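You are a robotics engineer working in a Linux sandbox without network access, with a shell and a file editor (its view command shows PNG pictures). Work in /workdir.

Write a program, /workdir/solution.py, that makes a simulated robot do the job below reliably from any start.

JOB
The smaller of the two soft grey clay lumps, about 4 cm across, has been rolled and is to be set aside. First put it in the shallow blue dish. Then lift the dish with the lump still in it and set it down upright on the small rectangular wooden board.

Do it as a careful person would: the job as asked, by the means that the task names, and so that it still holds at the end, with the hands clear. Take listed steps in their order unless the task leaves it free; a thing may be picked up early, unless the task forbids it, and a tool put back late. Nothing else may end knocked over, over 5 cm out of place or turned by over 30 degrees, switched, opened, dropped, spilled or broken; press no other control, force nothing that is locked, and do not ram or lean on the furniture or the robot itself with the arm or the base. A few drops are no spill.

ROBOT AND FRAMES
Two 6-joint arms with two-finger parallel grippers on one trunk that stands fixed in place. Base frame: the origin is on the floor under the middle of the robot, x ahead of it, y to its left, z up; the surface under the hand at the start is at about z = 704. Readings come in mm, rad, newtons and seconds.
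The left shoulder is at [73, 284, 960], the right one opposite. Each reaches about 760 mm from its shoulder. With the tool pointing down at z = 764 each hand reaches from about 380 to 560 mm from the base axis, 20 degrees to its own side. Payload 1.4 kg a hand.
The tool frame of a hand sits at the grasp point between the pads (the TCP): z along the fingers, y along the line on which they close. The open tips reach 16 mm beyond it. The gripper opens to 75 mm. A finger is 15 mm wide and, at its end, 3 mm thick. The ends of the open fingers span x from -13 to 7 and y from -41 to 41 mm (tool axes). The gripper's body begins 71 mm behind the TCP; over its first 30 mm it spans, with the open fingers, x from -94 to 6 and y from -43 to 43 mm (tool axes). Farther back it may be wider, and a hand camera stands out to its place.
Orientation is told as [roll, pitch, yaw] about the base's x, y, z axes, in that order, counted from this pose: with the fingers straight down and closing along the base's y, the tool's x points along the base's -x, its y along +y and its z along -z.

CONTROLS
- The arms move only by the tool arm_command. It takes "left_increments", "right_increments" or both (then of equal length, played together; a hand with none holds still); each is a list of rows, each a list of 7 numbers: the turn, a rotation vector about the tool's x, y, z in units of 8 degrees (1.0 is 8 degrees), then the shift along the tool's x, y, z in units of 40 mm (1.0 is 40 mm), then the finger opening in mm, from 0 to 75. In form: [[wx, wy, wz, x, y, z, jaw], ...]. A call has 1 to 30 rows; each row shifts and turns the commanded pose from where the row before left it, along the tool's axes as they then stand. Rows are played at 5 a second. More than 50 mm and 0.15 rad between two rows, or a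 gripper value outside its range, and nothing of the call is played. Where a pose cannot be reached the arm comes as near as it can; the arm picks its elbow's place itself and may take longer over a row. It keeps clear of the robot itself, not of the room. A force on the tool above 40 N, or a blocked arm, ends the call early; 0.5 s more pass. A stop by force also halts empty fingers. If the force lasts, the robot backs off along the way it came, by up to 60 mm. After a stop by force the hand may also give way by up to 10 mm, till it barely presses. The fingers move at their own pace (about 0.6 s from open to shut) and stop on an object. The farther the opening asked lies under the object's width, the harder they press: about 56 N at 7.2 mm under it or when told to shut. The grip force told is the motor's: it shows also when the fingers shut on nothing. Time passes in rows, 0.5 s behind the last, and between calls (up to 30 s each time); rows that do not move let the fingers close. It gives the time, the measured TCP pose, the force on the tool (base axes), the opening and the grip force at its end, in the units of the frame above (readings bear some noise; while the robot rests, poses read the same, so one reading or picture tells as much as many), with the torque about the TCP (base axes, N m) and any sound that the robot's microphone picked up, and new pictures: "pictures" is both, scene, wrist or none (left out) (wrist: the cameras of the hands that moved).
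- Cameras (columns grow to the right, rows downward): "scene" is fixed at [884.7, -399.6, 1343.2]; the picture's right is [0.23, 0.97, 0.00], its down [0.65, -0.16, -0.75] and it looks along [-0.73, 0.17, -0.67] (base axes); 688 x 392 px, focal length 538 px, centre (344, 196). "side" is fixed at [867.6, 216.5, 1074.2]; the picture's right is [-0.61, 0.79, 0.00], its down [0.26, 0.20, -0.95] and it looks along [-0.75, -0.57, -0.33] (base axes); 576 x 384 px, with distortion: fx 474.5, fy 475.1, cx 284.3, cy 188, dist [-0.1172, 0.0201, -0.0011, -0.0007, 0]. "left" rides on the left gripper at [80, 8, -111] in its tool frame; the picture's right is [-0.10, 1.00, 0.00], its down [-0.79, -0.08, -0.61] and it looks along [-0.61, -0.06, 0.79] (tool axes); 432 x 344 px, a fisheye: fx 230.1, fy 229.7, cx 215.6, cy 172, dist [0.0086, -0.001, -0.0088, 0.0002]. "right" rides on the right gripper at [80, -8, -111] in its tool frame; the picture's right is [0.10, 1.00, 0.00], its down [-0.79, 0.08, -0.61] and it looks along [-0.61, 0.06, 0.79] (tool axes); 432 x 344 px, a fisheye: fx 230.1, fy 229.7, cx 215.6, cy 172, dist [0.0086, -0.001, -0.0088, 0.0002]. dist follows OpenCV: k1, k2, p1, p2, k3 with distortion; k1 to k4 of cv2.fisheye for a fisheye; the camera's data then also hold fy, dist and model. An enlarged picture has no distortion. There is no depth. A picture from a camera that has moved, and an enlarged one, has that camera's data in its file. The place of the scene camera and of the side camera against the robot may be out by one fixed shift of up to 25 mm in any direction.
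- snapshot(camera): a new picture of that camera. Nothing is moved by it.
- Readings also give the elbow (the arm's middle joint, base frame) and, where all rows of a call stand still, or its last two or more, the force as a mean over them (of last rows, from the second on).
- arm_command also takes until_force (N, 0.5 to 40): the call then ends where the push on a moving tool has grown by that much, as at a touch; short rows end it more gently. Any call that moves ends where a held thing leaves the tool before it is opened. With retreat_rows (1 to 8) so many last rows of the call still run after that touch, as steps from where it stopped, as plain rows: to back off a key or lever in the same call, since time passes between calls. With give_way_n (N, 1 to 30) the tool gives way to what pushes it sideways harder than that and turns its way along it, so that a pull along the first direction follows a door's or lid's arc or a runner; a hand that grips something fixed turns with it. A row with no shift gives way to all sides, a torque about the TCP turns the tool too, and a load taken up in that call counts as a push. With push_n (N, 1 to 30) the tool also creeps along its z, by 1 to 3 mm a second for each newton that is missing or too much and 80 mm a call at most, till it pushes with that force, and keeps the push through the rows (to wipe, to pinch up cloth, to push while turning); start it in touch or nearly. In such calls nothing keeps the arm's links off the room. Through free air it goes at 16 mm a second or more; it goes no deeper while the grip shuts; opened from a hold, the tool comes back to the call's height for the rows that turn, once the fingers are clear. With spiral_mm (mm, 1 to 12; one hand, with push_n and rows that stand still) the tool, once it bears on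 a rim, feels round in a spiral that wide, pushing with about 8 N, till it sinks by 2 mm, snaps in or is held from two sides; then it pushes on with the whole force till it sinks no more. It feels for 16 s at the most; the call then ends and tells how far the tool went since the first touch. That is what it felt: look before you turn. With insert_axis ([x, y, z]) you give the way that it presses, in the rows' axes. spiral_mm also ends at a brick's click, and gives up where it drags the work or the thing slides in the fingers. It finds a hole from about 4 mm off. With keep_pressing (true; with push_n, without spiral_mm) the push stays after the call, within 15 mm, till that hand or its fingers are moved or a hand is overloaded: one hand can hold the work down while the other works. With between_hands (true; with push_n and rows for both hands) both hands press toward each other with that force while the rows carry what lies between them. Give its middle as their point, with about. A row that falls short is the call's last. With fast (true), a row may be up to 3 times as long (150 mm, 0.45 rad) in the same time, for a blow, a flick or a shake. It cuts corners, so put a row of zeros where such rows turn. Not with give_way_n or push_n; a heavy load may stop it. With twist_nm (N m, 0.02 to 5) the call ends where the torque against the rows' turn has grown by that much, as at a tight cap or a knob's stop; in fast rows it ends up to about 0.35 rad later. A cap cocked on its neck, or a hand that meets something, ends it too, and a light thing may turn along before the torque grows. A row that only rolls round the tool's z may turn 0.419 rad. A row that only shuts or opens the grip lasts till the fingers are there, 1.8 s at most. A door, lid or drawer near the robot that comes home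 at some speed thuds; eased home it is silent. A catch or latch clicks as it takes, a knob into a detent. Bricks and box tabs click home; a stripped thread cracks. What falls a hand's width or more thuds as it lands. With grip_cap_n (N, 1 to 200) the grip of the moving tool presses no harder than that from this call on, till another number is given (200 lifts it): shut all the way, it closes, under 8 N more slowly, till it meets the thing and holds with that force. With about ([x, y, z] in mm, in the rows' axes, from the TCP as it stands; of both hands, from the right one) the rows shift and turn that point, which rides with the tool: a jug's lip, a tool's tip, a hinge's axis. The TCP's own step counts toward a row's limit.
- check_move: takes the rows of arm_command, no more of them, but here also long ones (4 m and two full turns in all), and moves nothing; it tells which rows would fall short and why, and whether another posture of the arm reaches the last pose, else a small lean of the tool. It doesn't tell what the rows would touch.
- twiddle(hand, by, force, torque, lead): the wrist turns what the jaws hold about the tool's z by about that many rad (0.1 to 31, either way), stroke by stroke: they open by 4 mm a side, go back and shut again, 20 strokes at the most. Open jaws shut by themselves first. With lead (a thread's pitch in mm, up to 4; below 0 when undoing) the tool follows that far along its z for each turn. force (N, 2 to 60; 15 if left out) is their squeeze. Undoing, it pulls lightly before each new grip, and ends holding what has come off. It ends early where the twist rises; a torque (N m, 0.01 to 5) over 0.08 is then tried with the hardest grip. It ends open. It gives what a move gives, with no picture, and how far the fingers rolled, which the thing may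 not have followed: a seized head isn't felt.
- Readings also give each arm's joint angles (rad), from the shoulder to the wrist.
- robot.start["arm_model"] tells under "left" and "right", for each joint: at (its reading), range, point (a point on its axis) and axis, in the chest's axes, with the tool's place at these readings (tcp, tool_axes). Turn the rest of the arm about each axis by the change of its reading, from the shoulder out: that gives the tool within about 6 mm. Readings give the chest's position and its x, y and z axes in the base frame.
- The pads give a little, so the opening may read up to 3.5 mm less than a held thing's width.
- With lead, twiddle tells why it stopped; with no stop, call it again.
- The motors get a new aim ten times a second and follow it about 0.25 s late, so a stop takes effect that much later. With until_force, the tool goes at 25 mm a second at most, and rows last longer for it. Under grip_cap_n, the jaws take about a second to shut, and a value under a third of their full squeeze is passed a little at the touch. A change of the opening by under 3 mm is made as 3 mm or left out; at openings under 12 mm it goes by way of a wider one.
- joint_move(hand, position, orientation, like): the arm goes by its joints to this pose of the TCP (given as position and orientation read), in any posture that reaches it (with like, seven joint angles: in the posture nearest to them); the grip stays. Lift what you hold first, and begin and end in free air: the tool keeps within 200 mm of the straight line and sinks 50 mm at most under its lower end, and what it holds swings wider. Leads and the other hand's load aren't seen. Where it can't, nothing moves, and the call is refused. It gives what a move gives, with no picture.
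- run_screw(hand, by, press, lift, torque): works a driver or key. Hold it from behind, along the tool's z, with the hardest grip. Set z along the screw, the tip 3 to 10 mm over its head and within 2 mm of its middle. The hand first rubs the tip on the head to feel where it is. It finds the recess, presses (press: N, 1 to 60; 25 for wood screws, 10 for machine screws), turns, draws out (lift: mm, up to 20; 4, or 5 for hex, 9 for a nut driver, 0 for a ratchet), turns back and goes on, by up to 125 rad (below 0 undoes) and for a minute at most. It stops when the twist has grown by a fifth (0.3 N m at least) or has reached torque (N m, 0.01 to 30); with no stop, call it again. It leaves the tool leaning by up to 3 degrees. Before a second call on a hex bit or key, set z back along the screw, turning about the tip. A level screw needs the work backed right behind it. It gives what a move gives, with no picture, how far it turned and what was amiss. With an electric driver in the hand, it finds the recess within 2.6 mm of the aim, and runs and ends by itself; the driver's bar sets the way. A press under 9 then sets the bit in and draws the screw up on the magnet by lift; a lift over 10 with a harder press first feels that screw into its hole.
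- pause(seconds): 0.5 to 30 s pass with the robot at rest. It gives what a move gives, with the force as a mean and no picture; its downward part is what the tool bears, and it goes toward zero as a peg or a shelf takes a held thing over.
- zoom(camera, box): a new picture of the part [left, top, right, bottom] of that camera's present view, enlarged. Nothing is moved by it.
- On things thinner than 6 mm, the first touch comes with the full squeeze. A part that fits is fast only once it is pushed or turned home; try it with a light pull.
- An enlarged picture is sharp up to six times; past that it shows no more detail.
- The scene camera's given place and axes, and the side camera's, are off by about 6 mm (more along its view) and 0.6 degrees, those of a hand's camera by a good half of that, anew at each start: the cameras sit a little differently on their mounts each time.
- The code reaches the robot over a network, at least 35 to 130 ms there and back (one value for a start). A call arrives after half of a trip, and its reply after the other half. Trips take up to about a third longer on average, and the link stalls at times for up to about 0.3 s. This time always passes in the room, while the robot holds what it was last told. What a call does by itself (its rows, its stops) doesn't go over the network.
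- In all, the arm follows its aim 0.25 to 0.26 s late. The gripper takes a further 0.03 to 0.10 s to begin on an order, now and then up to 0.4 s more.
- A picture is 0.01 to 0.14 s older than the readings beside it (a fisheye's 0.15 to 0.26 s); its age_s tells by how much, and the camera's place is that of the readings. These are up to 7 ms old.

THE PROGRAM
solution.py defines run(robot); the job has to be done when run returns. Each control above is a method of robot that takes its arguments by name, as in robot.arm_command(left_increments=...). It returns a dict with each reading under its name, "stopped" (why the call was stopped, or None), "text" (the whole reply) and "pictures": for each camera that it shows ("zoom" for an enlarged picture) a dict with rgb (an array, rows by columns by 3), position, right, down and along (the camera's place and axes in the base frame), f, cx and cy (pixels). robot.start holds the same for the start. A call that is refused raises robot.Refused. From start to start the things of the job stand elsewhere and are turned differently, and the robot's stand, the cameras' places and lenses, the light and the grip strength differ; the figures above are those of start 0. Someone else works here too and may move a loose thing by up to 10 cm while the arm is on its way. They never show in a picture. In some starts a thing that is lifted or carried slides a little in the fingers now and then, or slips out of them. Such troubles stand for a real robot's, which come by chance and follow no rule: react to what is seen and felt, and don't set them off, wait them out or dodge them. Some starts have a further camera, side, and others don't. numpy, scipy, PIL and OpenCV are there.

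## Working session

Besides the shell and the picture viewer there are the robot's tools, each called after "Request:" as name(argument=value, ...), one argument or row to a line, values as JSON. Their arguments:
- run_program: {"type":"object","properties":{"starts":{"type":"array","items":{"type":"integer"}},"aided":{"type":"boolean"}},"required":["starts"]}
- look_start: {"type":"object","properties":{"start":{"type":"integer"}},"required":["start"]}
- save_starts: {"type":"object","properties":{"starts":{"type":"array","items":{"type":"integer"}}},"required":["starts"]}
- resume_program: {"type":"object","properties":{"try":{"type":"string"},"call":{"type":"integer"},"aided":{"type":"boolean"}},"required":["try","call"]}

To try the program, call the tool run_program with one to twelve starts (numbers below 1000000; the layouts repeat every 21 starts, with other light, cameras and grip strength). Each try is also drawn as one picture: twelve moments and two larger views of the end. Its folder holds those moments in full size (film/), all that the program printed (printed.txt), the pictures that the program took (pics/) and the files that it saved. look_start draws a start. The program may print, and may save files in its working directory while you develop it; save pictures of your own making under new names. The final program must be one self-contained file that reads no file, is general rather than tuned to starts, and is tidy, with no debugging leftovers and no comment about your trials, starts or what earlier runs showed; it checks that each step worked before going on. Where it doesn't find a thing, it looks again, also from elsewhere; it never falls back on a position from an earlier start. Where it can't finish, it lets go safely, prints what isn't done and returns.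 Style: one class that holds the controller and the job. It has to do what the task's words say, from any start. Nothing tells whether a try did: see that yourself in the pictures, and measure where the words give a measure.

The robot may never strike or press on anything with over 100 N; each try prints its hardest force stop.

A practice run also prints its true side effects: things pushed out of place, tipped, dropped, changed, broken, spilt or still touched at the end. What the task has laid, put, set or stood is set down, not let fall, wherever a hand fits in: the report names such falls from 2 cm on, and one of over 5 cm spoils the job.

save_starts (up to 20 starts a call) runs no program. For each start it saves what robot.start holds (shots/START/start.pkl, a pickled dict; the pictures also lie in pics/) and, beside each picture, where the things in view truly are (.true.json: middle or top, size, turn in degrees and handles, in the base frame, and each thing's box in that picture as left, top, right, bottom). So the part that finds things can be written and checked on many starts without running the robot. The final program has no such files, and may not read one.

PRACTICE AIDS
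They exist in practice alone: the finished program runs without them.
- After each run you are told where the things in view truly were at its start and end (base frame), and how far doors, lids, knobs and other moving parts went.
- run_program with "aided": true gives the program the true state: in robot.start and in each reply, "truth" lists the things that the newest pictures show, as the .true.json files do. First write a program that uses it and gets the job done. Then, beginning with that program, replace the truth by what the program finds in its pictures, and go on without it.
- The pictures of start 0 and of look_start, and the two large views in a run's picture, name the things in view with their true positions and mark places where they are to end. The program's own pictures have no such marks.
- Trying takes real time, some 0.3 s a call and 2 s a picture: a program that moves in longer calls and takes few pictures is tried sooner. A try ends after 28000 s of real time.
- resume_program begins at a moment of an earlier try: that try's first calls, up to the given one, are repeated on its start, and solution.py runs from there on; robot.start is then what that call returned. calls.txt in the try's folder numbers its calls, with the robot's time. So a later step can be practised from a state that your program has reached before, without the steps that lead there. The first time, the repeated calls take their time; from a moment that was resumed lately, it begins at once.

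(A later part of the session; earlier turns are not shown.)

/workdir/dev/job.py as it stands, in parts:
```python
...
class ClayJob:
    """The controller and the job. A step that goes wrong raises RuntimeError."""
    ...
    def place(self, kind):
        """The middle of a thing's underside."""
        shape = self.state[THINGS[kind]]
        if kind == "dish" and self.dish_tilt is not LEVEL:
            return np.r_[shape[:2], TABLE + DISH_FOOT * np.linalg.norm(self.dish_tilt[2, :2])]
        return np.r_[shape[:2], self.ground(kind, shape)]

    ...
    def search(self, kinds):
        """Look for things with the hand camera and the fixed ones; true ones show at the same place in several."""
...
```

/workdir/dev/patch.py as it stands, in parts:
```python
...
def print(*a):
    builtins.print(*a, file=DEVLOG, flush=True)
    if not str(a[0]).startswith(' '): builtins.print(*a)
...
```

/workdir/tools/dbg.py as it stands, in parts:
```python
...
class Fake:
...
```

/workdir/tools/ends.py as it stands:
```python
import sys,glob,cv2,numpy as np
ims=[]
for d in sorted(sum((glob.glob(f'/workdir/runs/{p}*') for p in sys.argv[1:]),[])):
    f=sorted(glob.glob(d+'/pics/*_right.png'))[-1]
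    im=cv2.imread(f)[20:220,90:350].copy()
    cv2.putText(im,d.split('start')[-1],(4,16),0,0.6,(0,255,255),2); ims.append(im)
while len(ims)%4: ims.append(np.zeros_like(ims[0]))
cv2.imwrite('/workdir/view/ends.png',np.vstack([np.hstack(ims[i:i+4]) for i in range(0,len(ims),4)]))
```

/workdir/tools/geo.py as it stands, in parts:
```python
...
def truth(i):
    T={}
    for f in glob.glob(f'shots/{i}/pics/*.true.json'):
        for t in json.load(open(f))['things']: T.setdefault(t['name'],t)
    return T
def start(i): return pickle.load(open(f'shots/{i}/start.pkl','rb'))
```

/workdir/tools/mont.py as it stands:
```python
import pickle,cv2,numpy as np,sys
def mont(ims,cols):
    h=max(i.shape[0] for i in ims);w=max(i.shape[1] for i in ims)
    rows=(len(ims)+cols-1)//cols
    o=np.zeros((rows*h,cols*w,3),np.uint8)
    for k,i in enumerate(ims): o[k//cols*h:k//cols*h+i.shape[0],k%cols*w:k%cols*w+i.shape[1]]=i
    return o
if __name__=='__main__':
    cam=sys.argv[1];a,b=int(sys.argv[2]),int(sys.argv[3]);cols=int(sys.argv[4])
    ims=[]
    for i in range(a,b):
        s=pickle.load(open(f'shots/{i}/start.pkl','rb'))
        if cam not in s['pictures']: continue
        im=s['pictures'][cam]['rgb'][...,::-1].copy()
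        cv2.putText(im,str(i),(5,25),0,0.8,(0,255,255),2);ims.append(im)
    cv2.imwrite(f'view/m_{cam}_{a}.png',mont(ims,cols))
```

View /workdir/view/ends.png

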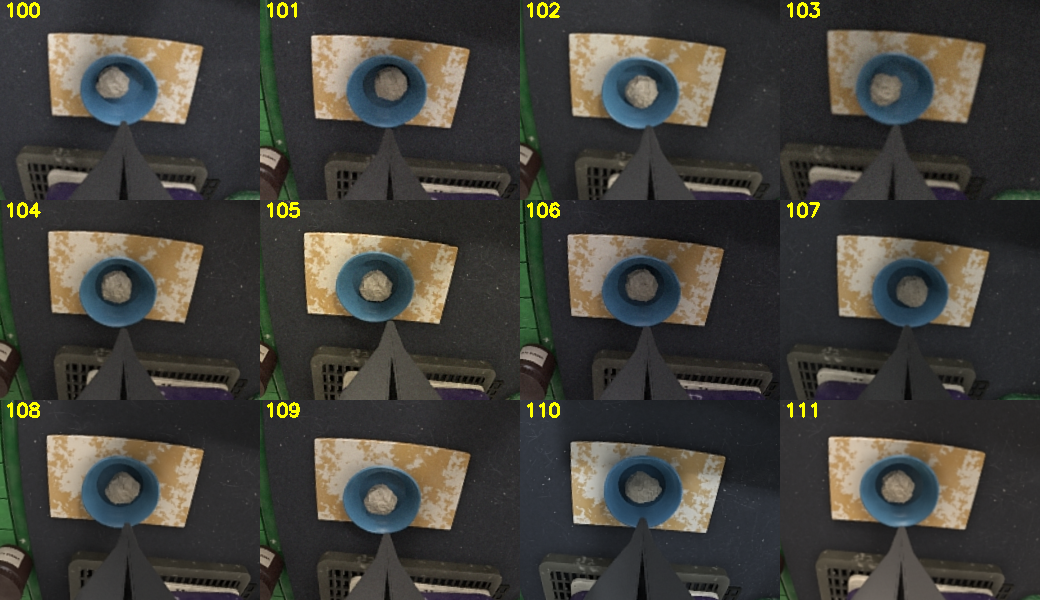

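Request:
run_program(
  starts=[112,113,114,115,116,117,118,119,120],
)

```text
start 112: the program ran to its end; ended at 107 s after 79 calls; force stops 0; side effects: none; picture: runs/014_start112/film.png
truly, at the start (base frame, mm): small clay lump middle [265.0, -131.0, 714.0]; blue pinch pot middle [430.0, 9.0, 720.0], turned 29.0 degrees; small ware board middle [325.0, -351.0, 708.0], turned -90.0 degrees; crimson paint cap middle [540.0, -443.0, 894.0], turned -90.0 degrees; neon yellow paint cap middle [572.0, -367.0, 854.0], turned -90.0 degrees; blue paint tube middle [540.0, -306.0, 813.0], turned -98.0 degrees; crimson paint bottle middle [540.0, -443.0, 821.0], turned -90.0 degrees; neon yellow paint bottle middle [572.0, -367.0, 800.0], turned -90.0 degrees; fixative spray button middle [612.0, -444.0, 902.0], slid to -0.0 (shut 0.0, open 3.0); white tissue ball middle [545.0, -242.0, 770.0], turned -90.0 degrees; blue tube's cap middle [540.0, -306.0, 752.0], turned -98.0 degrees; dark purple paint cap middle [635.0, -280.0, 845.0], turned -90.0 degrees; fixative spray middle [612.0, -444.0, 814.0], turned -98.0 degrees; black pastel box middle [598.0, -213.0, 770.0], turned -78.0 degrees; purple paint caddy middle [614.0, -311.0, 768.0], turned -90.0 degrees; dark purple paint bottle middle [635.0, -280.0, 794.0], turned -90.0 degrees
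truly, at the end (base frame, mm): small clay lump middle [322.0, -364.0, 729.0]; blue pinch pot middle [323.0, -361.0, 729.0], turned -27.0 degrees; small ware board middle [325.0, -351.0, 708.0], turned -90.0 degrees; crimson paint cap middle [540.0, -443.0, 894.0], turned -90.0 degrees; blue paint tube middle [540.0, -306.0, 813.0], turned -98.0 degrees; crimson paint bottle middle [540.0, -443.0, 821.0], turned -90.0 degrees; neon yellow paint cap middle [572.0, -367.0, 854.0], turned -90.0 degrees; blue tube's cap middle [540.0, -306.0, 752.0], turned -98.0 degrees; neon yellow paint bottle middle [572.0, -367.0, 800.0], turned -90.0 degrees; white tissue ball middle [545.0, -242.0, 770.0], turned -90.0 degrees; fixative spray button middle [612.0, -444.0, 902.0], slid to -0.0 (shut 0.0, open 3.0); fixative spray middle [612.0, -444.0, 814.0], turned -98.0 degrees; purple paint caddy middle [614.0, -311.0, 768.0], turned -90.0 degrees; cream slotted lid middle [608.0, -353.0, 732.0], turned -95.0 degrees; dry clay scrap middle [610.0, 391.0, 777.0], turned 135.0 degrees; dark purple paint cap middle [635.0, -280.0, 845.0], turned -90.0 degrees
truly, parts that move: fixative spray button slides from 0 (shut) to 3 (open) mm: -0 at the start, -0 to -0 on the way, -0 at the end; turntable plate turns from 0 (shut) to 360 (open) degrees: -0 at the start, -0 to -0 on the way, -0 at the end
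Done: the dish stands on the board with the lump in it.

start 113: the program ran to its end; ended at 98 s after 76 calls; force stops 0; side effects: none; picture: runs/014_start113/film.png
truly, at the start (base frame, mm): small clay lump middle [315.0, -131.0, 714.0]; blue pinch pot middle [440.0, 18.0, 720.0], turned 160.0 degrees; small ware board middle [375.0, -334.0, 708.0], turned -90.0 degrees; blue paint tube middle [590.0, -306.0, 813.0], turned -98.0 degrees; crimson paint cap middle [590.0, -443.0, 894.0], turned -90.0 degrees; white tissue ball middle [595.0, -242.0, 770.0], turned -90.0 degrees; neon yellow paint cap middle [622.0, -367.0, 854.0], turned -90.0 degrees; blue tube's cap middle [590.0, -306.0, 752.0], turned -98.0 degrees; crimson paint bottle middle [590.0, -443.0, 821.0], turned -90.0 degrees; neon yellow paint bottle middle [622.0, -367.0, 800.0], turned -90.0 degrees; dark purple paint cap middle [685.0, -280.0, 845.0], turned -90.0 degrees; black pastel box middle [648.0, -213.0, 770.0], turned -78.0 degrees; lime pencil middle [665.0, -160.0, 803.0], turned 0.0 degrees; fixative spray button middle [662.0, -444.0, 902.0], slid to -0.0 (shut 0.0, open 3.0); glue cap middle [698.0, -218.0, 825.0], turned -90.0 degrees; purple paint caddy middle [664.0, -311.0, 768.0], turned -90.0 degrees
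truly, at the end (base frame, mm): small clay lump middle [372.0, -337.0, 729.0]; blue pinch pot middle [375.0, -339.0, 729.0], turned 122.0 degrees; small ware board middle [375.0, -334.0, 708.0], turned -90.0 degrees; blue paint tube middle [590.0, -306.0, 813.0], turned -98.0 degrees; crimson paint cap middle [590.0, -443.0, 894.0], turned -90.0 degrees; crimson paint bottle middle [590.0, -443.0, 821.0], turned -90.0 degrees; neon yellow paint cap middle [622.0, -367.0, 854.0], turned -90.0 degrees; blue tube's cap middle [590.0, -306.0, 752.0], turned -98.0 degrees; white tissue ball middle [595.0, -242.0, 770.0], turned -90.0 degrees; neon yellow paint bottle middle [622.0, -367.0, 800.0], turned -90.0 degrees; fixative spray button middle [662.0, -444.0, 902.0], slid to -0.0 (shut 0.0, open 3.0); purple paint caddy middle [664.0, -311.0, 768.0], turned -90.0 degrees; fixative spray middle [662.0, -444.0, 814.0], turned -98.0 degrees; dark purple paint cap middle [685.0, -280.0, 845.0], turned -90.0 degrees; black pastel box middle [648.0, -213.0, 770.0], turned -78.0 degrees; cream slotted lid middle [658.0, -353.0, 732.0], turned -95.0 degrees
truly, parts that move: fixative spray button slides from 0 (shut) to 3 (open) mm: -0 at the start, -0 to -0 on the way, -0 at the end; turntable plate turns from 0 (shut) to 360 (open) degrees: -0 at the start, -0 to -0 on the way, -0 at the end
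Done: the dish stands on the board with the lump in it.

start 114: the program ran to its end; ended at 131 s after 100 calls; force stops 0; side effects: none; picture: runs/014_start114/film.png
truly, at the start (base frame, mm): small clay lump middle [265.0, -181.0, 714.0]; blue pinch pot middle [444.0, -86.0, 720.0], turned 152.0 degrees; small ware board middle [325.0, -413.0, 708.0], turned -90.0 degrees; blue paint tube middle [540.0, -356.0, 813.0], turned -98.0 degrees; crimson paint cap middle [540.0, -493.0, 894.0], turned -90.0 degrees; neon yellow paint cap middle [572.0, -417.0, 854.0], turned -90.0 degrees; white tissue ball middle [545.0, -292.0, 770.0], turned -90.0 degrees; blue tube's cap middle [540.0, -356.0, 752.0], turned -98.0 degrees; lime pencil middle [615.0, -210.0, 803.0], turned 0.0 degrees; crimson paint bottle middle [540.0, -493.0, 821.0], turned -90.0 degrees; neon yellow paint bottle middle [572.0, -417.0, 800.0], turned -90.0 degrees; round yellow sponge middle [640.0, -128.0, 728.0]; black pastel box middle [598.0, -263.0, 770.0], turned -78.0 degrees; wooden modelling spatula middle [667.0, 45.0, 783.0], turned -80.0 degrees; fixative spray button middle [612.0, -494.0, 902.0], slid to -0.0 (shut 0.0, open 3.0); dark purple paint cap middle [635.0, -330.0, 845.0], turned -90.0 degrees
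truly, at the end (base frame, mm): small clay lump middle [316.0, -418.0, 729.0]; blue pinch pot middle [329.0, -417.0, 729.0], turned 63.0 degrees; small ware board middle [325.0, -413.0, 708.0], turned -90.0 degrees; crimson paint cap middle [540.0, -493.0, 894.0], turned -90.0 degrees; blue paint tube middle [540.0, -356.0, 813.0], turned -98.0 degrees; crimson paint bottle middle [540.0, -493.0, 821.0], turned -90.0 degrees; neon yellow paint cap middle [572.0, -417.0, 854.0], turned -90.0 degrees; blue tube's cap middle [540.0, -356.0, 752.0], turned -98.0 degrees; neon yellow paint bottle middle [572.0, -417.0, 800.0], turned -90.0 degrees; white tissue ball middle [545.0, -292.0, 770.0], turned -90.0 degrees; fixative spray button middle [612.0, -494.0, 902.0], slid to -0.0 (shut 0.0, open 3.0); fixative spray middle [612.0, -494.0, 814.0], turned -98.0 degrees; purple paint caddy middle [614.0, -361.0, 768.0], turned -90.0 degrees; cream slotted lid middle [608.0, -403.0, 732.0], turned -95.0 degrees; dark purple paint cap middle [635.0, -330.0, 845.0], turned -90.0 degrees; brown jar lid middle [484.0, -693.0, 772.0], turned -90.0 degrees
truly, parts that move: fixative spray button slides from 0 (shut) to 3 (open) mm: -0 at the start, -0 to -0 on the way, -0 at the end; turntable plate turns from 0 (shut) to 360 (open) degrees: -0 at the start, -0 to -0 on the way, -0 at the end
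Trying again: the arm stopped: stopped in row 10 (right hand): the held thing left the tool; the commanded pose is now the measured one
Done: the dish stands on the board with the lump in it.

start 115: the program ran to its end; ended at 103 s after 78 calls; force stops 0; side effects: none; picture: runs/014_start115/film.png
truly, at the start (base frame, mm): small clay lump middle [365.0, -131.0, 714.0]; blue pinch pot middle [463.0, -178.0, 720.0], turned 148.0 degrees; small ware board middle [425.0, -412.0, 708.0], turned -90.0 degrees; crimson paint cap middle [640.0, -443.0, 894.0], turned -90.0 degrees; crimson paint bottle middle [640.0, -443.0, 821.0], turned -90.0 degrees; blue paint tube middle [640.0, -306.0, 813.0], turned -98.0 degrees; neon yellow paint cap middle [672.0, -367.0, 854.0], turned -90.0 degrees; neon yellow paint bottle middle [672.0, -367.0, 800.0], turned -90.0 degrees; white tissue ball middle [645.0, -242.0, 770.0], turned -90.0 degrees; fixative spray button middle [712.0, -444.0, 902.0], slid to -0.0 (shut 0.0, open 3.0); brown jar lid middle [584.0, -643.0, 772.0], turned -90.0 degrees; fixative spray middle [712.0, -444.0, 814.0], turned -98.0 degrees; brown slip jar middle [584.0, -643.0, 740.0], turned -90.0 degrees; dark purple paint cap middle [735.0, -280.0, 845.0], turned -90.0 degrees; purple paint caddy middle [714.0, -311.0, 768.0], turned -90.0 degrees; cream slotted lid middle [708.0, -353.0, 732.0], turned -95.0 degrees
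truly, at the end (base frame, mm): small clay lump middle [439.0, -415.0, 729.0]; blue pinch pot middle [437.0, -420.0, 729.0], turned 101.0 degrees; small ware board middle [425.0, -412.0, 708.0], turned -90.0 degrees; crimson paint cap middle [640.0, -443.0, 894.0], turned -90.0 degrees; crimson paint bottle middle [640.0, -443.0, 821.0], turned -90.0 degrees; neon yellow paint cap middle [672.0, -367.0, 854.0], turned -90.0 degrees; blue paint tube middle [640.0, -306.0, 813.0], turned -98.0 degrees; neon yellow paint bottle middle [672.0, -367.0, 800.0], turned -90.0 degrees; brown jar lid middle [584.0, -643.0, 772.0], turned -90.0 degrees; fixative spray button middle [712.0, -444.0, 902.0], slid to -0.0 (shut 0.0, open 3.0); fixative spray middle [712.0, -444.0, 814.0], turned -98.0 degrees; white tissue ball middle [645.0, -242.0, 770.0], turned -90.0 degrees; brown slip jar middle [584.0, -643.0, 740.0], turned -90.0 degrees; cream slotted lid middle [708.0, -353.0, 732.0], turned -95.0 degrees; purple paint caddy middle [714.0, -311.0, 768.0], turned -90.0 degrees; dark purple paint cap middle [735.0, -280.0, 845.0], turned -90.0 degrees
truly, parts that move: fixative spray button slides from 0 (shut) to 3 (open) mm: -0 at the start, -0 to -0 on the way, -0 at the end
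Done: the dish stands on the board with the lump in it.

start 116: the program ran to its end; ended at 109 s after 81 calls; force stops 0; side effects: none; picture: runs/014_start116/film.png
truly, at the start (base frame, mm): small clay lump middle [315.0, -81.0, 714.0]; blue pinch pot middle [463.0, -23.0, 720.0], turned 42.0 degrees; small ware board middle [375.0, -364.0, 708.0], turned -90.0 degrees; blue paint tube middle [590.0, -256.0, 813.0], turned -98.0 degrees; crimson paint cap middle [590.0, -393.0, 894.0], turned -90.0 degrees; neon yellow paint cap middle [622.0, -317.0, 854.0], turned -90.0 degrees; white tissue ball middle [595.0, -192.0, 770.0], turned -90.0 degrees; crimson paint bottle middle [590.0, -393.0, 821.0], turned -90.0 degrees; blue tube's cap middle [590.0, -256.0, 752.0], turned -98.0 degrees; neon yellow paint bottle middle [622.0, -317.0, 800.0], turned -90.0 degrees; lime pencil middle [665.0, -110.0, 803.0], turned 0.0 degrees; fixative spray button middle [662.0, -394.0, 902.0], slid to -0.0 (shut 0.0, open 3.0); dark purple paint cap middle [685.0, -230.0, 845.0], turned -90.0 degrees; black pastel box middle [648.0, -163.0, 770.0], turned -78.0 degrees; round yellow sponge middle [690.0, -28.0, 728.0]; purple paint caddy middle [664.0, -261.0, 768.0], turned -90.0 degrees
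truly, at the end (base frame, mm): small clay lump middle [384.0, -371.0, 729.0]; blue pinch pot middle [382.0, -368.0, 729.0], turned 15.0 degrees; small ware board middle [375.0, -364.0, 708.0], turned -90.0 degrees; crimson paint cap middle [590.0, -393.0, 894.0], turned -90.0 degrees; crimson paint bottle middle [590.0, -393.0, 821.0], turned -90.0 degrees; blue paint tube middle [590.0, -256.0, 813.0], turned -98.0 degrees; neon yellow paint cap middle [622.0, -317.0, 854.0], turned -90.0 degrees; neon yellow paint bottle middle [622.0, -317.0, 800.0], turned -90.0 degrees; blue tube's cap middle [590.0, -256.0, 752.0], turned -98.0 degrees; brown jar lid middle [534.0, -593.0, 772.0], turned -90.0 degrees; fixative spray button middle [662.0, -394.0, 902.0], slid to -0.0 (shut 0.0, open 3.0); fixative spray middle [662.0, -394.0, 814.0], turned -98.0 degrees; white tissue ball middle [595.0, -192.0, 770.0], turned -90.0 degrees; brown slip jar middle [534.0, -593.0, 740.0], turned -90.0 degrees; cream slotted lid middle [658.0, -303.0, 732.0], turned -95.0 degrees; purple paint caddy middle [664.0, -261.0, 768.0], turned -90.0 degrees
truly, parts that move: fixative spray button slides from 0 (shut) to 3 (open) mm: -0 at the start, -0 to -0 on the way, -0 at the end; turntable plate turns from 0 (shut) to 360 (open) degrees: -0 at the start, -0 to -0 on the way, -0 at the end
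Done: the dish stands on the board with the lump in it.

start 117: the program ran to its end; ended at 108 s after 85 calls; force stops 0; side effects: none; picture: runs/014_start117/film.png
truly, at the start (base frame, mm): small clay lump middle [315.0, -81.0, 714.0]; blue pinch pot middle [450.0, 33.0, 720.0], turned 94.0 degrees; small ware board middle [375.0, -336.0, 708.0], turned -90.0 degrees; crimson paint cap middle [590.0, -393.0, 894.0], turned -90.0 degrees; blue paint tube middle [590.0, -256.0, 813.0], turned -98.0 degrees; neon yellow paint cap middle [622.0, -317.0, 854.0], turned -90.0 degrees; crimson paint bottle middle [590.0, -393.0, 821.0], turned -90.0 degrees; white tissue ball middle [595.0, -192.0, 770.0], turned -90.0 degrees; wooden modelling spatula middle [717.0, 145.0, 783.0], turned -80.0 degrees; neon yellow paint bottle middle [622.0, -317.0, 800.0], turned -90.0 degrees; fixative spray button middle [662.0, -394.0, 902.0], slid to -0.0 (shut 0.0, open 3.0); lime pencil middle [665.0, -110.0, 803.0], turned 0.0 degrees; round yellow sponge middle [690.0, -28.0, 728.0]; dark purple paint cap middle [685.0, -230.0, 845.0], turned -90.0 degrees; turntable plate middle [728.0, 197.0, 772.0], turned to -0.0 degrees (shut 0.0, open 360.0); black pastel box middle [648.0, -163.0, 770.0], turned -78.0 degrees
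truly, at the end (base frame, mm): small clay lump middle [365.0, -350.0, 729.0]; blue pinch pot middle [374.0, -343.0, 729.0], turned 47.0 degrees; small ware board middle [375.0, -336.0, 708.0], turned -90.0 degrees; crimson paint cap middle [590.0, -393.0, 894.0], turned -90.0 degrees; crimson paint bottle middle [590.0, -393.0, 821.0], turned -90.0 degrees; blue paint tube middle [590.0, -256.0, 813.0], turned -98.0 degrees; neon yellow paint cap middle [622.0, -317.0, 854.0], turned -90.0 degrees; neon yellow paint bottle middle [622.0, -317.0, 800.0], turned -90.0 degrees; white tissue ball middle [595.0, -192.0, 770.0], turned -90.0 degrees; fixative spray button middle [662.0, -394.0, 902.0], slid to -0.0 (shut 0.0, open 3.0); fixative spray middle [662.0, -394.0, 814.0], turned -98.0 degrees; brown jar lid middle [534.0, -593.0, 772.0], turned -90.0 degrees; purple paint caddy middle [664.0, -261.0, 768.0], turned -90.0 degrees; cream slotted lid middle [658.0, -303.0, 732.0], turned -95.0 degrees; dark purple paint cap middle [685.0, -230.0, 845.0], turned -90.0 degrees; brown slip jar middle [534.0, -593.0, 740.0], turned -90.0 degrees
truly, parts that move: fixative spray button slides from 0 (shut) to 3 (open) mm: -0 at the start, -0 to -0 on the way, -0 at the end; turntable plate turns from 0 (shut) to 360 (open) degrees: -0 at the start, -0 to -0 on the way, -0 at the end
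Done: the dish stands on the board with the lump in it.

start 118: the program ran to its end; ended at 105 s after 83 calls; force stops 0; side effects: none; picture: runs/014_start118/film.png
truly, at the start (base frame, mm): small clay lump middle [315.0, -181.0, 714.0]; blue pinch pot middle [492.0, -103.0, 720.0], turned -97.0 degrees; small ware board middle [375.0, -419.0, 708.0], turned -90.0 degrees; blue paint tube middle [590.0, -356.0, 813.0], turned -98.0 degrees; crimson paint cap middle [590.0, -493.0, 894.0], turned -90.0 degrees; neon yellow paint cap middle [622.0, -417.0, 854.0], turned -90.0 degrees; white tissue ball middle [595.0, -292.0, 770.0], turned -90.0 degrees; blue tube's cap middle [590.0, -356.0, 752.0], turned -98.0 degrees; crimson paint bottle middle [590.0, -493.0, 821.0], turned -90.0 degrees; neon yellow paint bottle middle [622.0, -417.0, 800.0], turned -90.0 degrees; dark purple paint cap middle [685.0, -330.0, 845.0], turned -90.0 degrees; black pastel box middle [648.0, -263.0, 770.0], turned -78.0 degrees; lime pencil middle [665.0, -210.0, 803.0], turned 0.0 degrees; fixative spray button middle [662.0, -494.0, 902.0], slid to -0.0 (shut 0.0, open 3.0)
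truly, at the end (base frame, mm): small clay lump middle [372.0, -421.0, 729.0]; blue pinch pot middle [369.0, -422.0, 729.0], turned -135.0 degrees; small ware board middle [375.0, -419.0, 708.0], turned -90.0 degrees; crimson paint cap middle [590.0, -493.0, 894.0], turned -90.0 degrees; blue paint tube middle [590.0, -356.0, 813.0], turned -98.0 degrees; crimson paint bottle middle [590.0, -493.0, 821.0], turned -90.0 degrees; neon yellow paint cap middle [622.0, -417.0, 854.0], turned -90.0 degrees; blue tube's cap middle [590.0, -356.0, 752.0], turned -98.0 degrees; neon yellow paint bottle middle [622.0, -417.0, 800.0], turned -90.0 degrees; white tissue ball middle [595.0, -292.0, 770.0], turned -90.0 degrees; fixative spray button middle [662.0, -494.0, 902.0], slid to -0.0 (shut 0.0, open 3.0); fixative spray middle [662.0, -494.0, 814.0], turned -98.0 degrees; purple paint caddy middle [664.0, -361.0, 768.0], turned -90.0 degrees; cream slotted lid middle [658.0, -403.0, 732.0], turned -95.0 degrees; dark purple paint cap middle [685.0, -330.0, 845.0], turned -90.0 degrees; brown jar lid middle [534.0, -693.0, 772.0], turned -90.0 degrees
truly, parts that move: fixative spray button slides from 0 (shut) to 3 (open) mm: -0 at the start, -0 to -0 on the way, -0 at the end; turntable plate turns from 0 (shut) to 360 (open) degrees: -0 at the start, -0 to -0 on the way, -0 at the end
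Done: the dish stands on the board with the lump in it.

start 119: the program ran to its end; ended at 108 s after 84 calls; force stops 0; side effects: none; picture: runs/014_start119/film.png
truly, at the start (base frame, mm): small clay lump middle [315.0, -131.0, 714.0]; blue pinch pot middle [412.0, -21.0, 720.0], turned -100.0 degrees; small ware board middle [375.0, -396.0, 708.0], turned -90.0 degrees; blue paint tube middle [590.0, -306.0, 813.0], turned -98.0 degrees; crimson paint cap middle [590.0, -443.0, 894.0], turned -90.0 degrees; neon yellow paint cap middle [622.0, -367.0, 854.0], turned -90.0 degrees; white tissue ball middle [595.0, -242.0, 770.0], turned -90.0 degrees; blue tube's cap middle [590.0, -306.0, 752.0], turned -98.0 degrees; crimson paint bottle middle [590.0, -443.0, 821.0], turned -90.0 degrees; neon yellow paint bottle middle [622.0, -367.0, 800.0], turned -90.0 degrees; dark purple paint cap middle [685.0, -280.0, 845.0], turned -90.0 degrees; black pastel box middle [648.0, -213.0, 770.0], turned -78.0 degrees; fixative spray button middle [662.0, -444.0, 902.0], slid to -0.0 (shut 0.0, open 3.0); lime pencil middle [665.0, -160.0, 803.0], turned 0.0 degrees; glue cap middle [698.0, -218.0, 825.0], turned -90.0 degrees; purple paint caddy middle [664.0, -311.0, 768.0], turned -90.0 degrees
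truly, at the end (base frame, mm): small clay lump middle [368.0, -414.0, 729.0]; blue pinch pot middle [372.0, -404.0, 729.0], turned -153.0 degrees; small ware board middle [375.0, -396.0, 708.0], turned -90.0 degrees; crimson paint cap middle [590.0, -443.0, 894.0], turned -90.0 degrees; crimson paint bottle middle [590.0, -443.0, 821.0], turned -90.0 degrees; blue paint tube middle [590.0, -306.0, 813.0], turned -98.0 degrees; neon yellow paint cap middle [622.0, -367.0, 854.0], turned -90.0 degrees; neon yellow paint bottle middle [622.0, -367.0, 800.0], turned -90.0 degrees; blue tube's cap middle [590.0, -306.0, 752.0], turned -98.0 degrees; fixative spray button middle [662.0, -444.0, 902.0], slid to -0.0 (shut 0.0, open 3.0); white tissue ball middle [595.0, -242.0, 770.0], turned -90.0 degrees; brown jar lid middle [534.0, -643.0, 772.0], turned -90.0 degrees; fixative spray middle [662.0, -444.0, 814.0], turned -98.0 degrees; brown slip jar middle [534.0, -643.0, 740.0], turned -90.0 degrees; cream slotted lid middle [658.0, -353.0, 732.0], turned -95.0 degrees; purple paint caddy middle [664.0, -311.0, 768.0], turned -90.0 degrees
truly, parts that move: fixative spray button slides from 0 (shut) to 3 (open) mm: -0 at the start, -0 to -0 on the way, -0 at the end; turntable plate turns from 0 (shut) to 360 (open) degrees: -0 at the start, -0 to -0 on the way, -0 at the end
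Done: the dish stands on the board with the lump in it.

start 120: the program ran to its end; ended at 102 s after 77 calls; force stops 0; side effects: none; picture: runs/014_start120/film.png
truly, at the start (base frame, mm): small clay lump middle [265.0, -131.0, 714.0]; blue pinch pot middle [400.0, -64.0, 720.0], turned 169.0 degrees; small ware board middle [325.0, -360.0, 708.0], turned -90.0 degrees; crimson paint cap middle [540.0, -443.0, 894.0], turned -90.0 degrees; blue paint tube middle [540.0, -306.0, 813.0], turned -98.0 degrees; neon yellow paint cap middle [572.0, -367.0, 854.0], turned -90.0 degrees; crimson paint bottle middle [540.0, -443.0, 821.0], turned -90.0 degrees; blue tube's cap middle [540.0, -306.0, 752.0], turned -98.0 degrees; neon yellow paint bottle middle [572.0, -367.0, 800.0], turned -90.0 degrees; white tissue ball middle [545.0, -242.0, 770.0], turned -90.0 degrees; fixative spray button middle [612.0, -444.0, 902.0], slid to -0.0 (shut 0.0, open 3.0); dark purple paint cap middle [635.0, -280.0, 845.0], turned -90.0 degrees; fixative spray middle [612.0, -444.0, 814.0], turned -98.0 degrees; purple paint caddy middle [614.0, -311.0, 768.0], turned -90.0 degrees; black pastel box middle [598.0, -213.0, 770.0], turned -78.0 degrees; dark purple paint bottle middle [635.0, -280.0, 794.0], turned -90.0 degrees
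truly, at the end (base frame, mm): small clay lump middle [320.0, -369.0, 729.0]; blue pinch pot middle [326.0, -365.0, 729.0], turned 117.0 degrees; small ware board middle [325.0, -360.0, 708.0], turned -90.0 degrees; crimson paint cap middle [540.0, -443.0, 894.0], turned -90.0 degrees; blue paint tube middle [540.0, -306.0, 813.0], turned -98.0 degrees; crimson paint bottle middle [540.0, -443.0, 821.0], turned -90.0 degrees; neon yellow paint cap middle [572.0, -367.0, 854.0], turned -90.0 degrees; blue tube's cap middle [540.0, -306.0, 752.0], turned -98.0 degrees; neon yellow paint bottle middle [572.0, -367.0, 800.0], turned -90.0 degrees; white tissue ball middle [545.0, -242.0, 770.0], turned -90.0 degrees; fixative spray button middle [612.0, -444.0, 902.0], slid to -0.0 (shut 0.0, open 3.0); fixative spray middle [612.0, -444.0, 814.0], turned -98.0 degrees; purple paint caddy middle [614.0, -311.0, 768.0], turned -90.0 degrees; cream slotted lid middle [608.0, -353.0, 732.0], turned -95.0 degrees; dark purple paint cap middle [635.0, -280.0, 845.0], turned -90.0 degrees; dry clay scrap middle [610.0, 391.0, 777.0], turned 135.0 degrees
truly, parts that move: fixative spray button slides from 0 (shut) to 3 (open) mm: -0 at the start, -0 to -0 on the way, -0 at the end; turntable plate turns from 0 (shut) to 360 (open) degrees: -0 at the start, -0 to -0 on the way, -0 at the end
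Done: the dish stands on the board with the lump in it.
```

```bash
cd /workdir && python3 tools/ends.py 014
```

```text
(no output)
```

View /workdir/runs/014_start114/film.png

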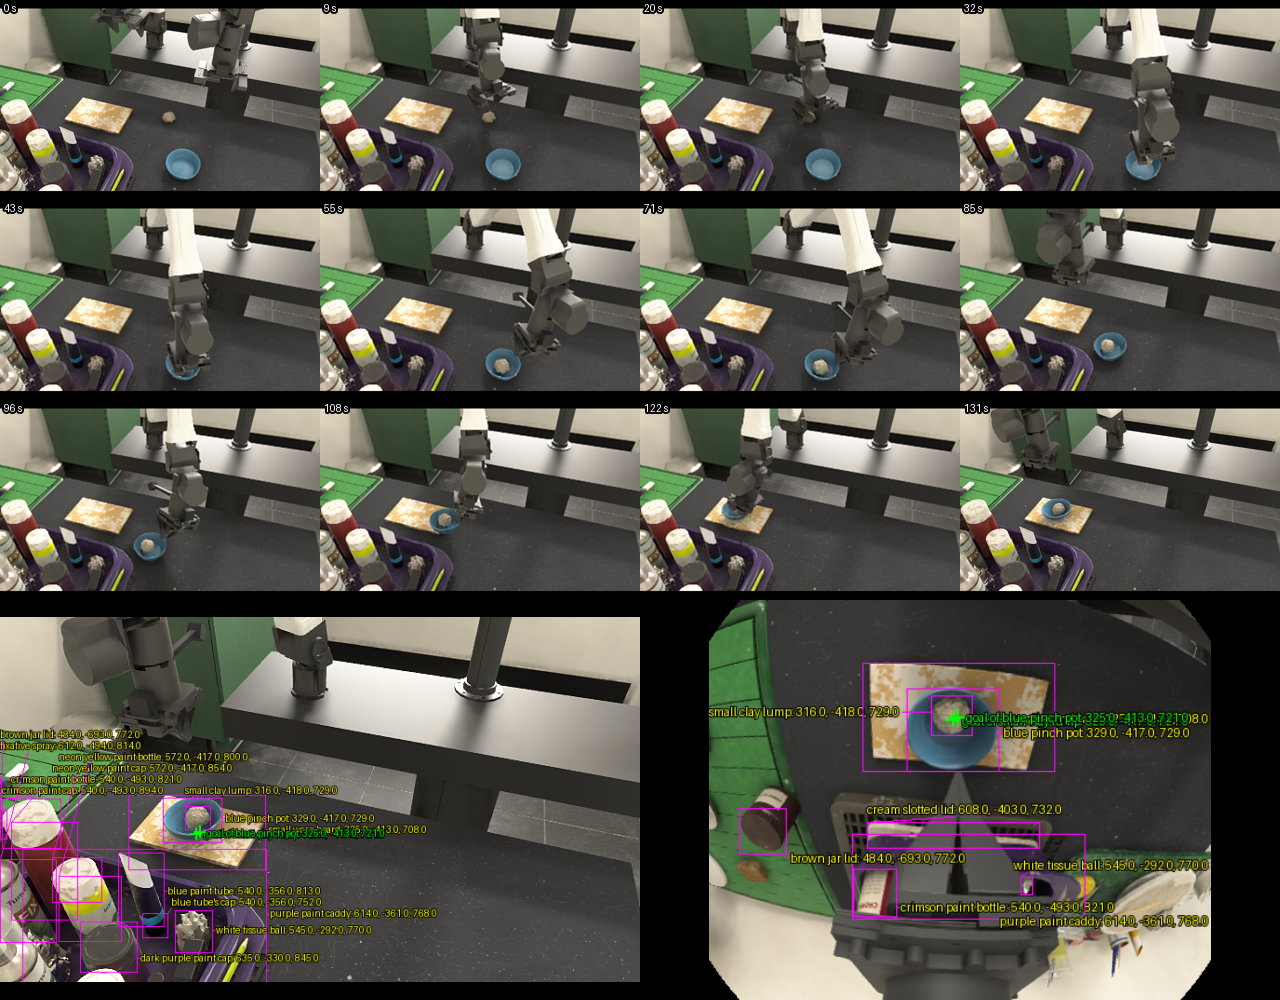

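View /workdir/view/ends.png

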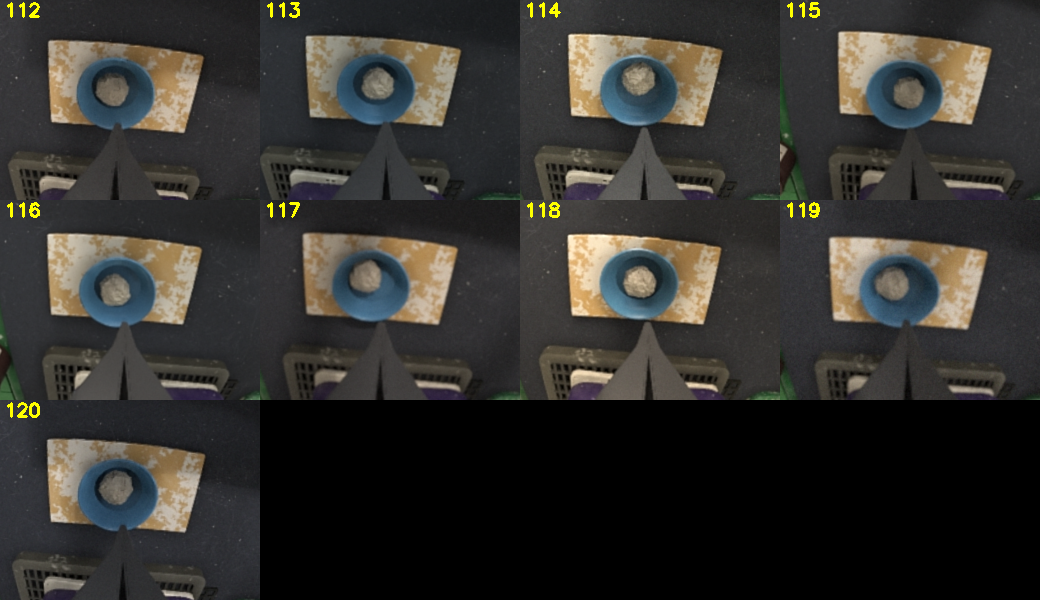

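```bash
cd /workdir && for d in runs/013* runs/014*; do [ -f $d/pics/000_side.png ] || echo "no side: $d"; done; cat tools/dbg.py | head -30; cat > tools/noside.py <<'E'
import sys; sys.path[:0]=['/workdir/tools']
from dbg import *
from geo import start,truth
from multiprocessing import Pool
N={'lump':'small clay lump','dish':'blue pinch pot','board':'small ware board'}
def one(i):
    st=start(i);T=truth(i); st['pictures'].pop('side',None)
    r=Fake(st); r.snapshot=lambda camera: st
    j=J.ClayJob(r); j.search(J.THINGS)
    return i,{k:(round(float(np.linalg.norm(j.place(k)[:2]-T[N[k]]['centre'][:2]))) if k in j.known else None) for k in N}
if __name__=='__main__':
    R=Pool(8).map(one,range(40))
    for k in N: print(k,[r[1][k] for r in R])
E
timeout 500 python3 tools/noside.py
```

```text
import sys,json; sys.path[:0]=['/workdir/tools','/workdir/dev']
import numpy as np,cv2,pickle
import job as J
from mont import mont
np.set_printoptions(suppress=True,linewidth=200,precision=2)
class Fake:
    Refused=ValueError
    def __init__(s,st): s.start=st
def load(run):
    L=pickle.load(open(f'/workdir/runs/{run}/log.pkl','rb'))
    return L,[r for r in L if r.get('pictures') and 'right' in r['pictures']]
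def job_at(L,r):
    j=J.ClayJob(Fake(L[0])); j.reply=r; return j
lump [29, 6, 22, 16, 27, 22, 16, 9, 8, 3, 13, 9, 30, 13, 32, 21, 3, 19, 27, 22, 24, 26, 3, 35, 17, 18, 13, 19, 7, 3, 7, 15, 8, 16, 20, 27, 15, 13, 26, 20]
dish [24, 6, 4, 16, 32, 23, 17, 6, 6, 13, 12, 23, 41, 33, 44, 14, 23, 31, 29, 2, 35, 19, 4, 11, 18, 4, 10, 21, 8, 13, 14, 15, 18, 22, 10, 41, 16, 13, 13, 21]
board [24, 3, 10, 6, 14, 20, 21, 13, 15, 9, 9, 12, 21, 26, 23, 21, 2, 34, 26, 29, 18, 31, 7, 28, 7, 7, 17, 22, 6, 8, 14, 4, 11, 9, 29, 13, 9, 9, 20, 27]
```

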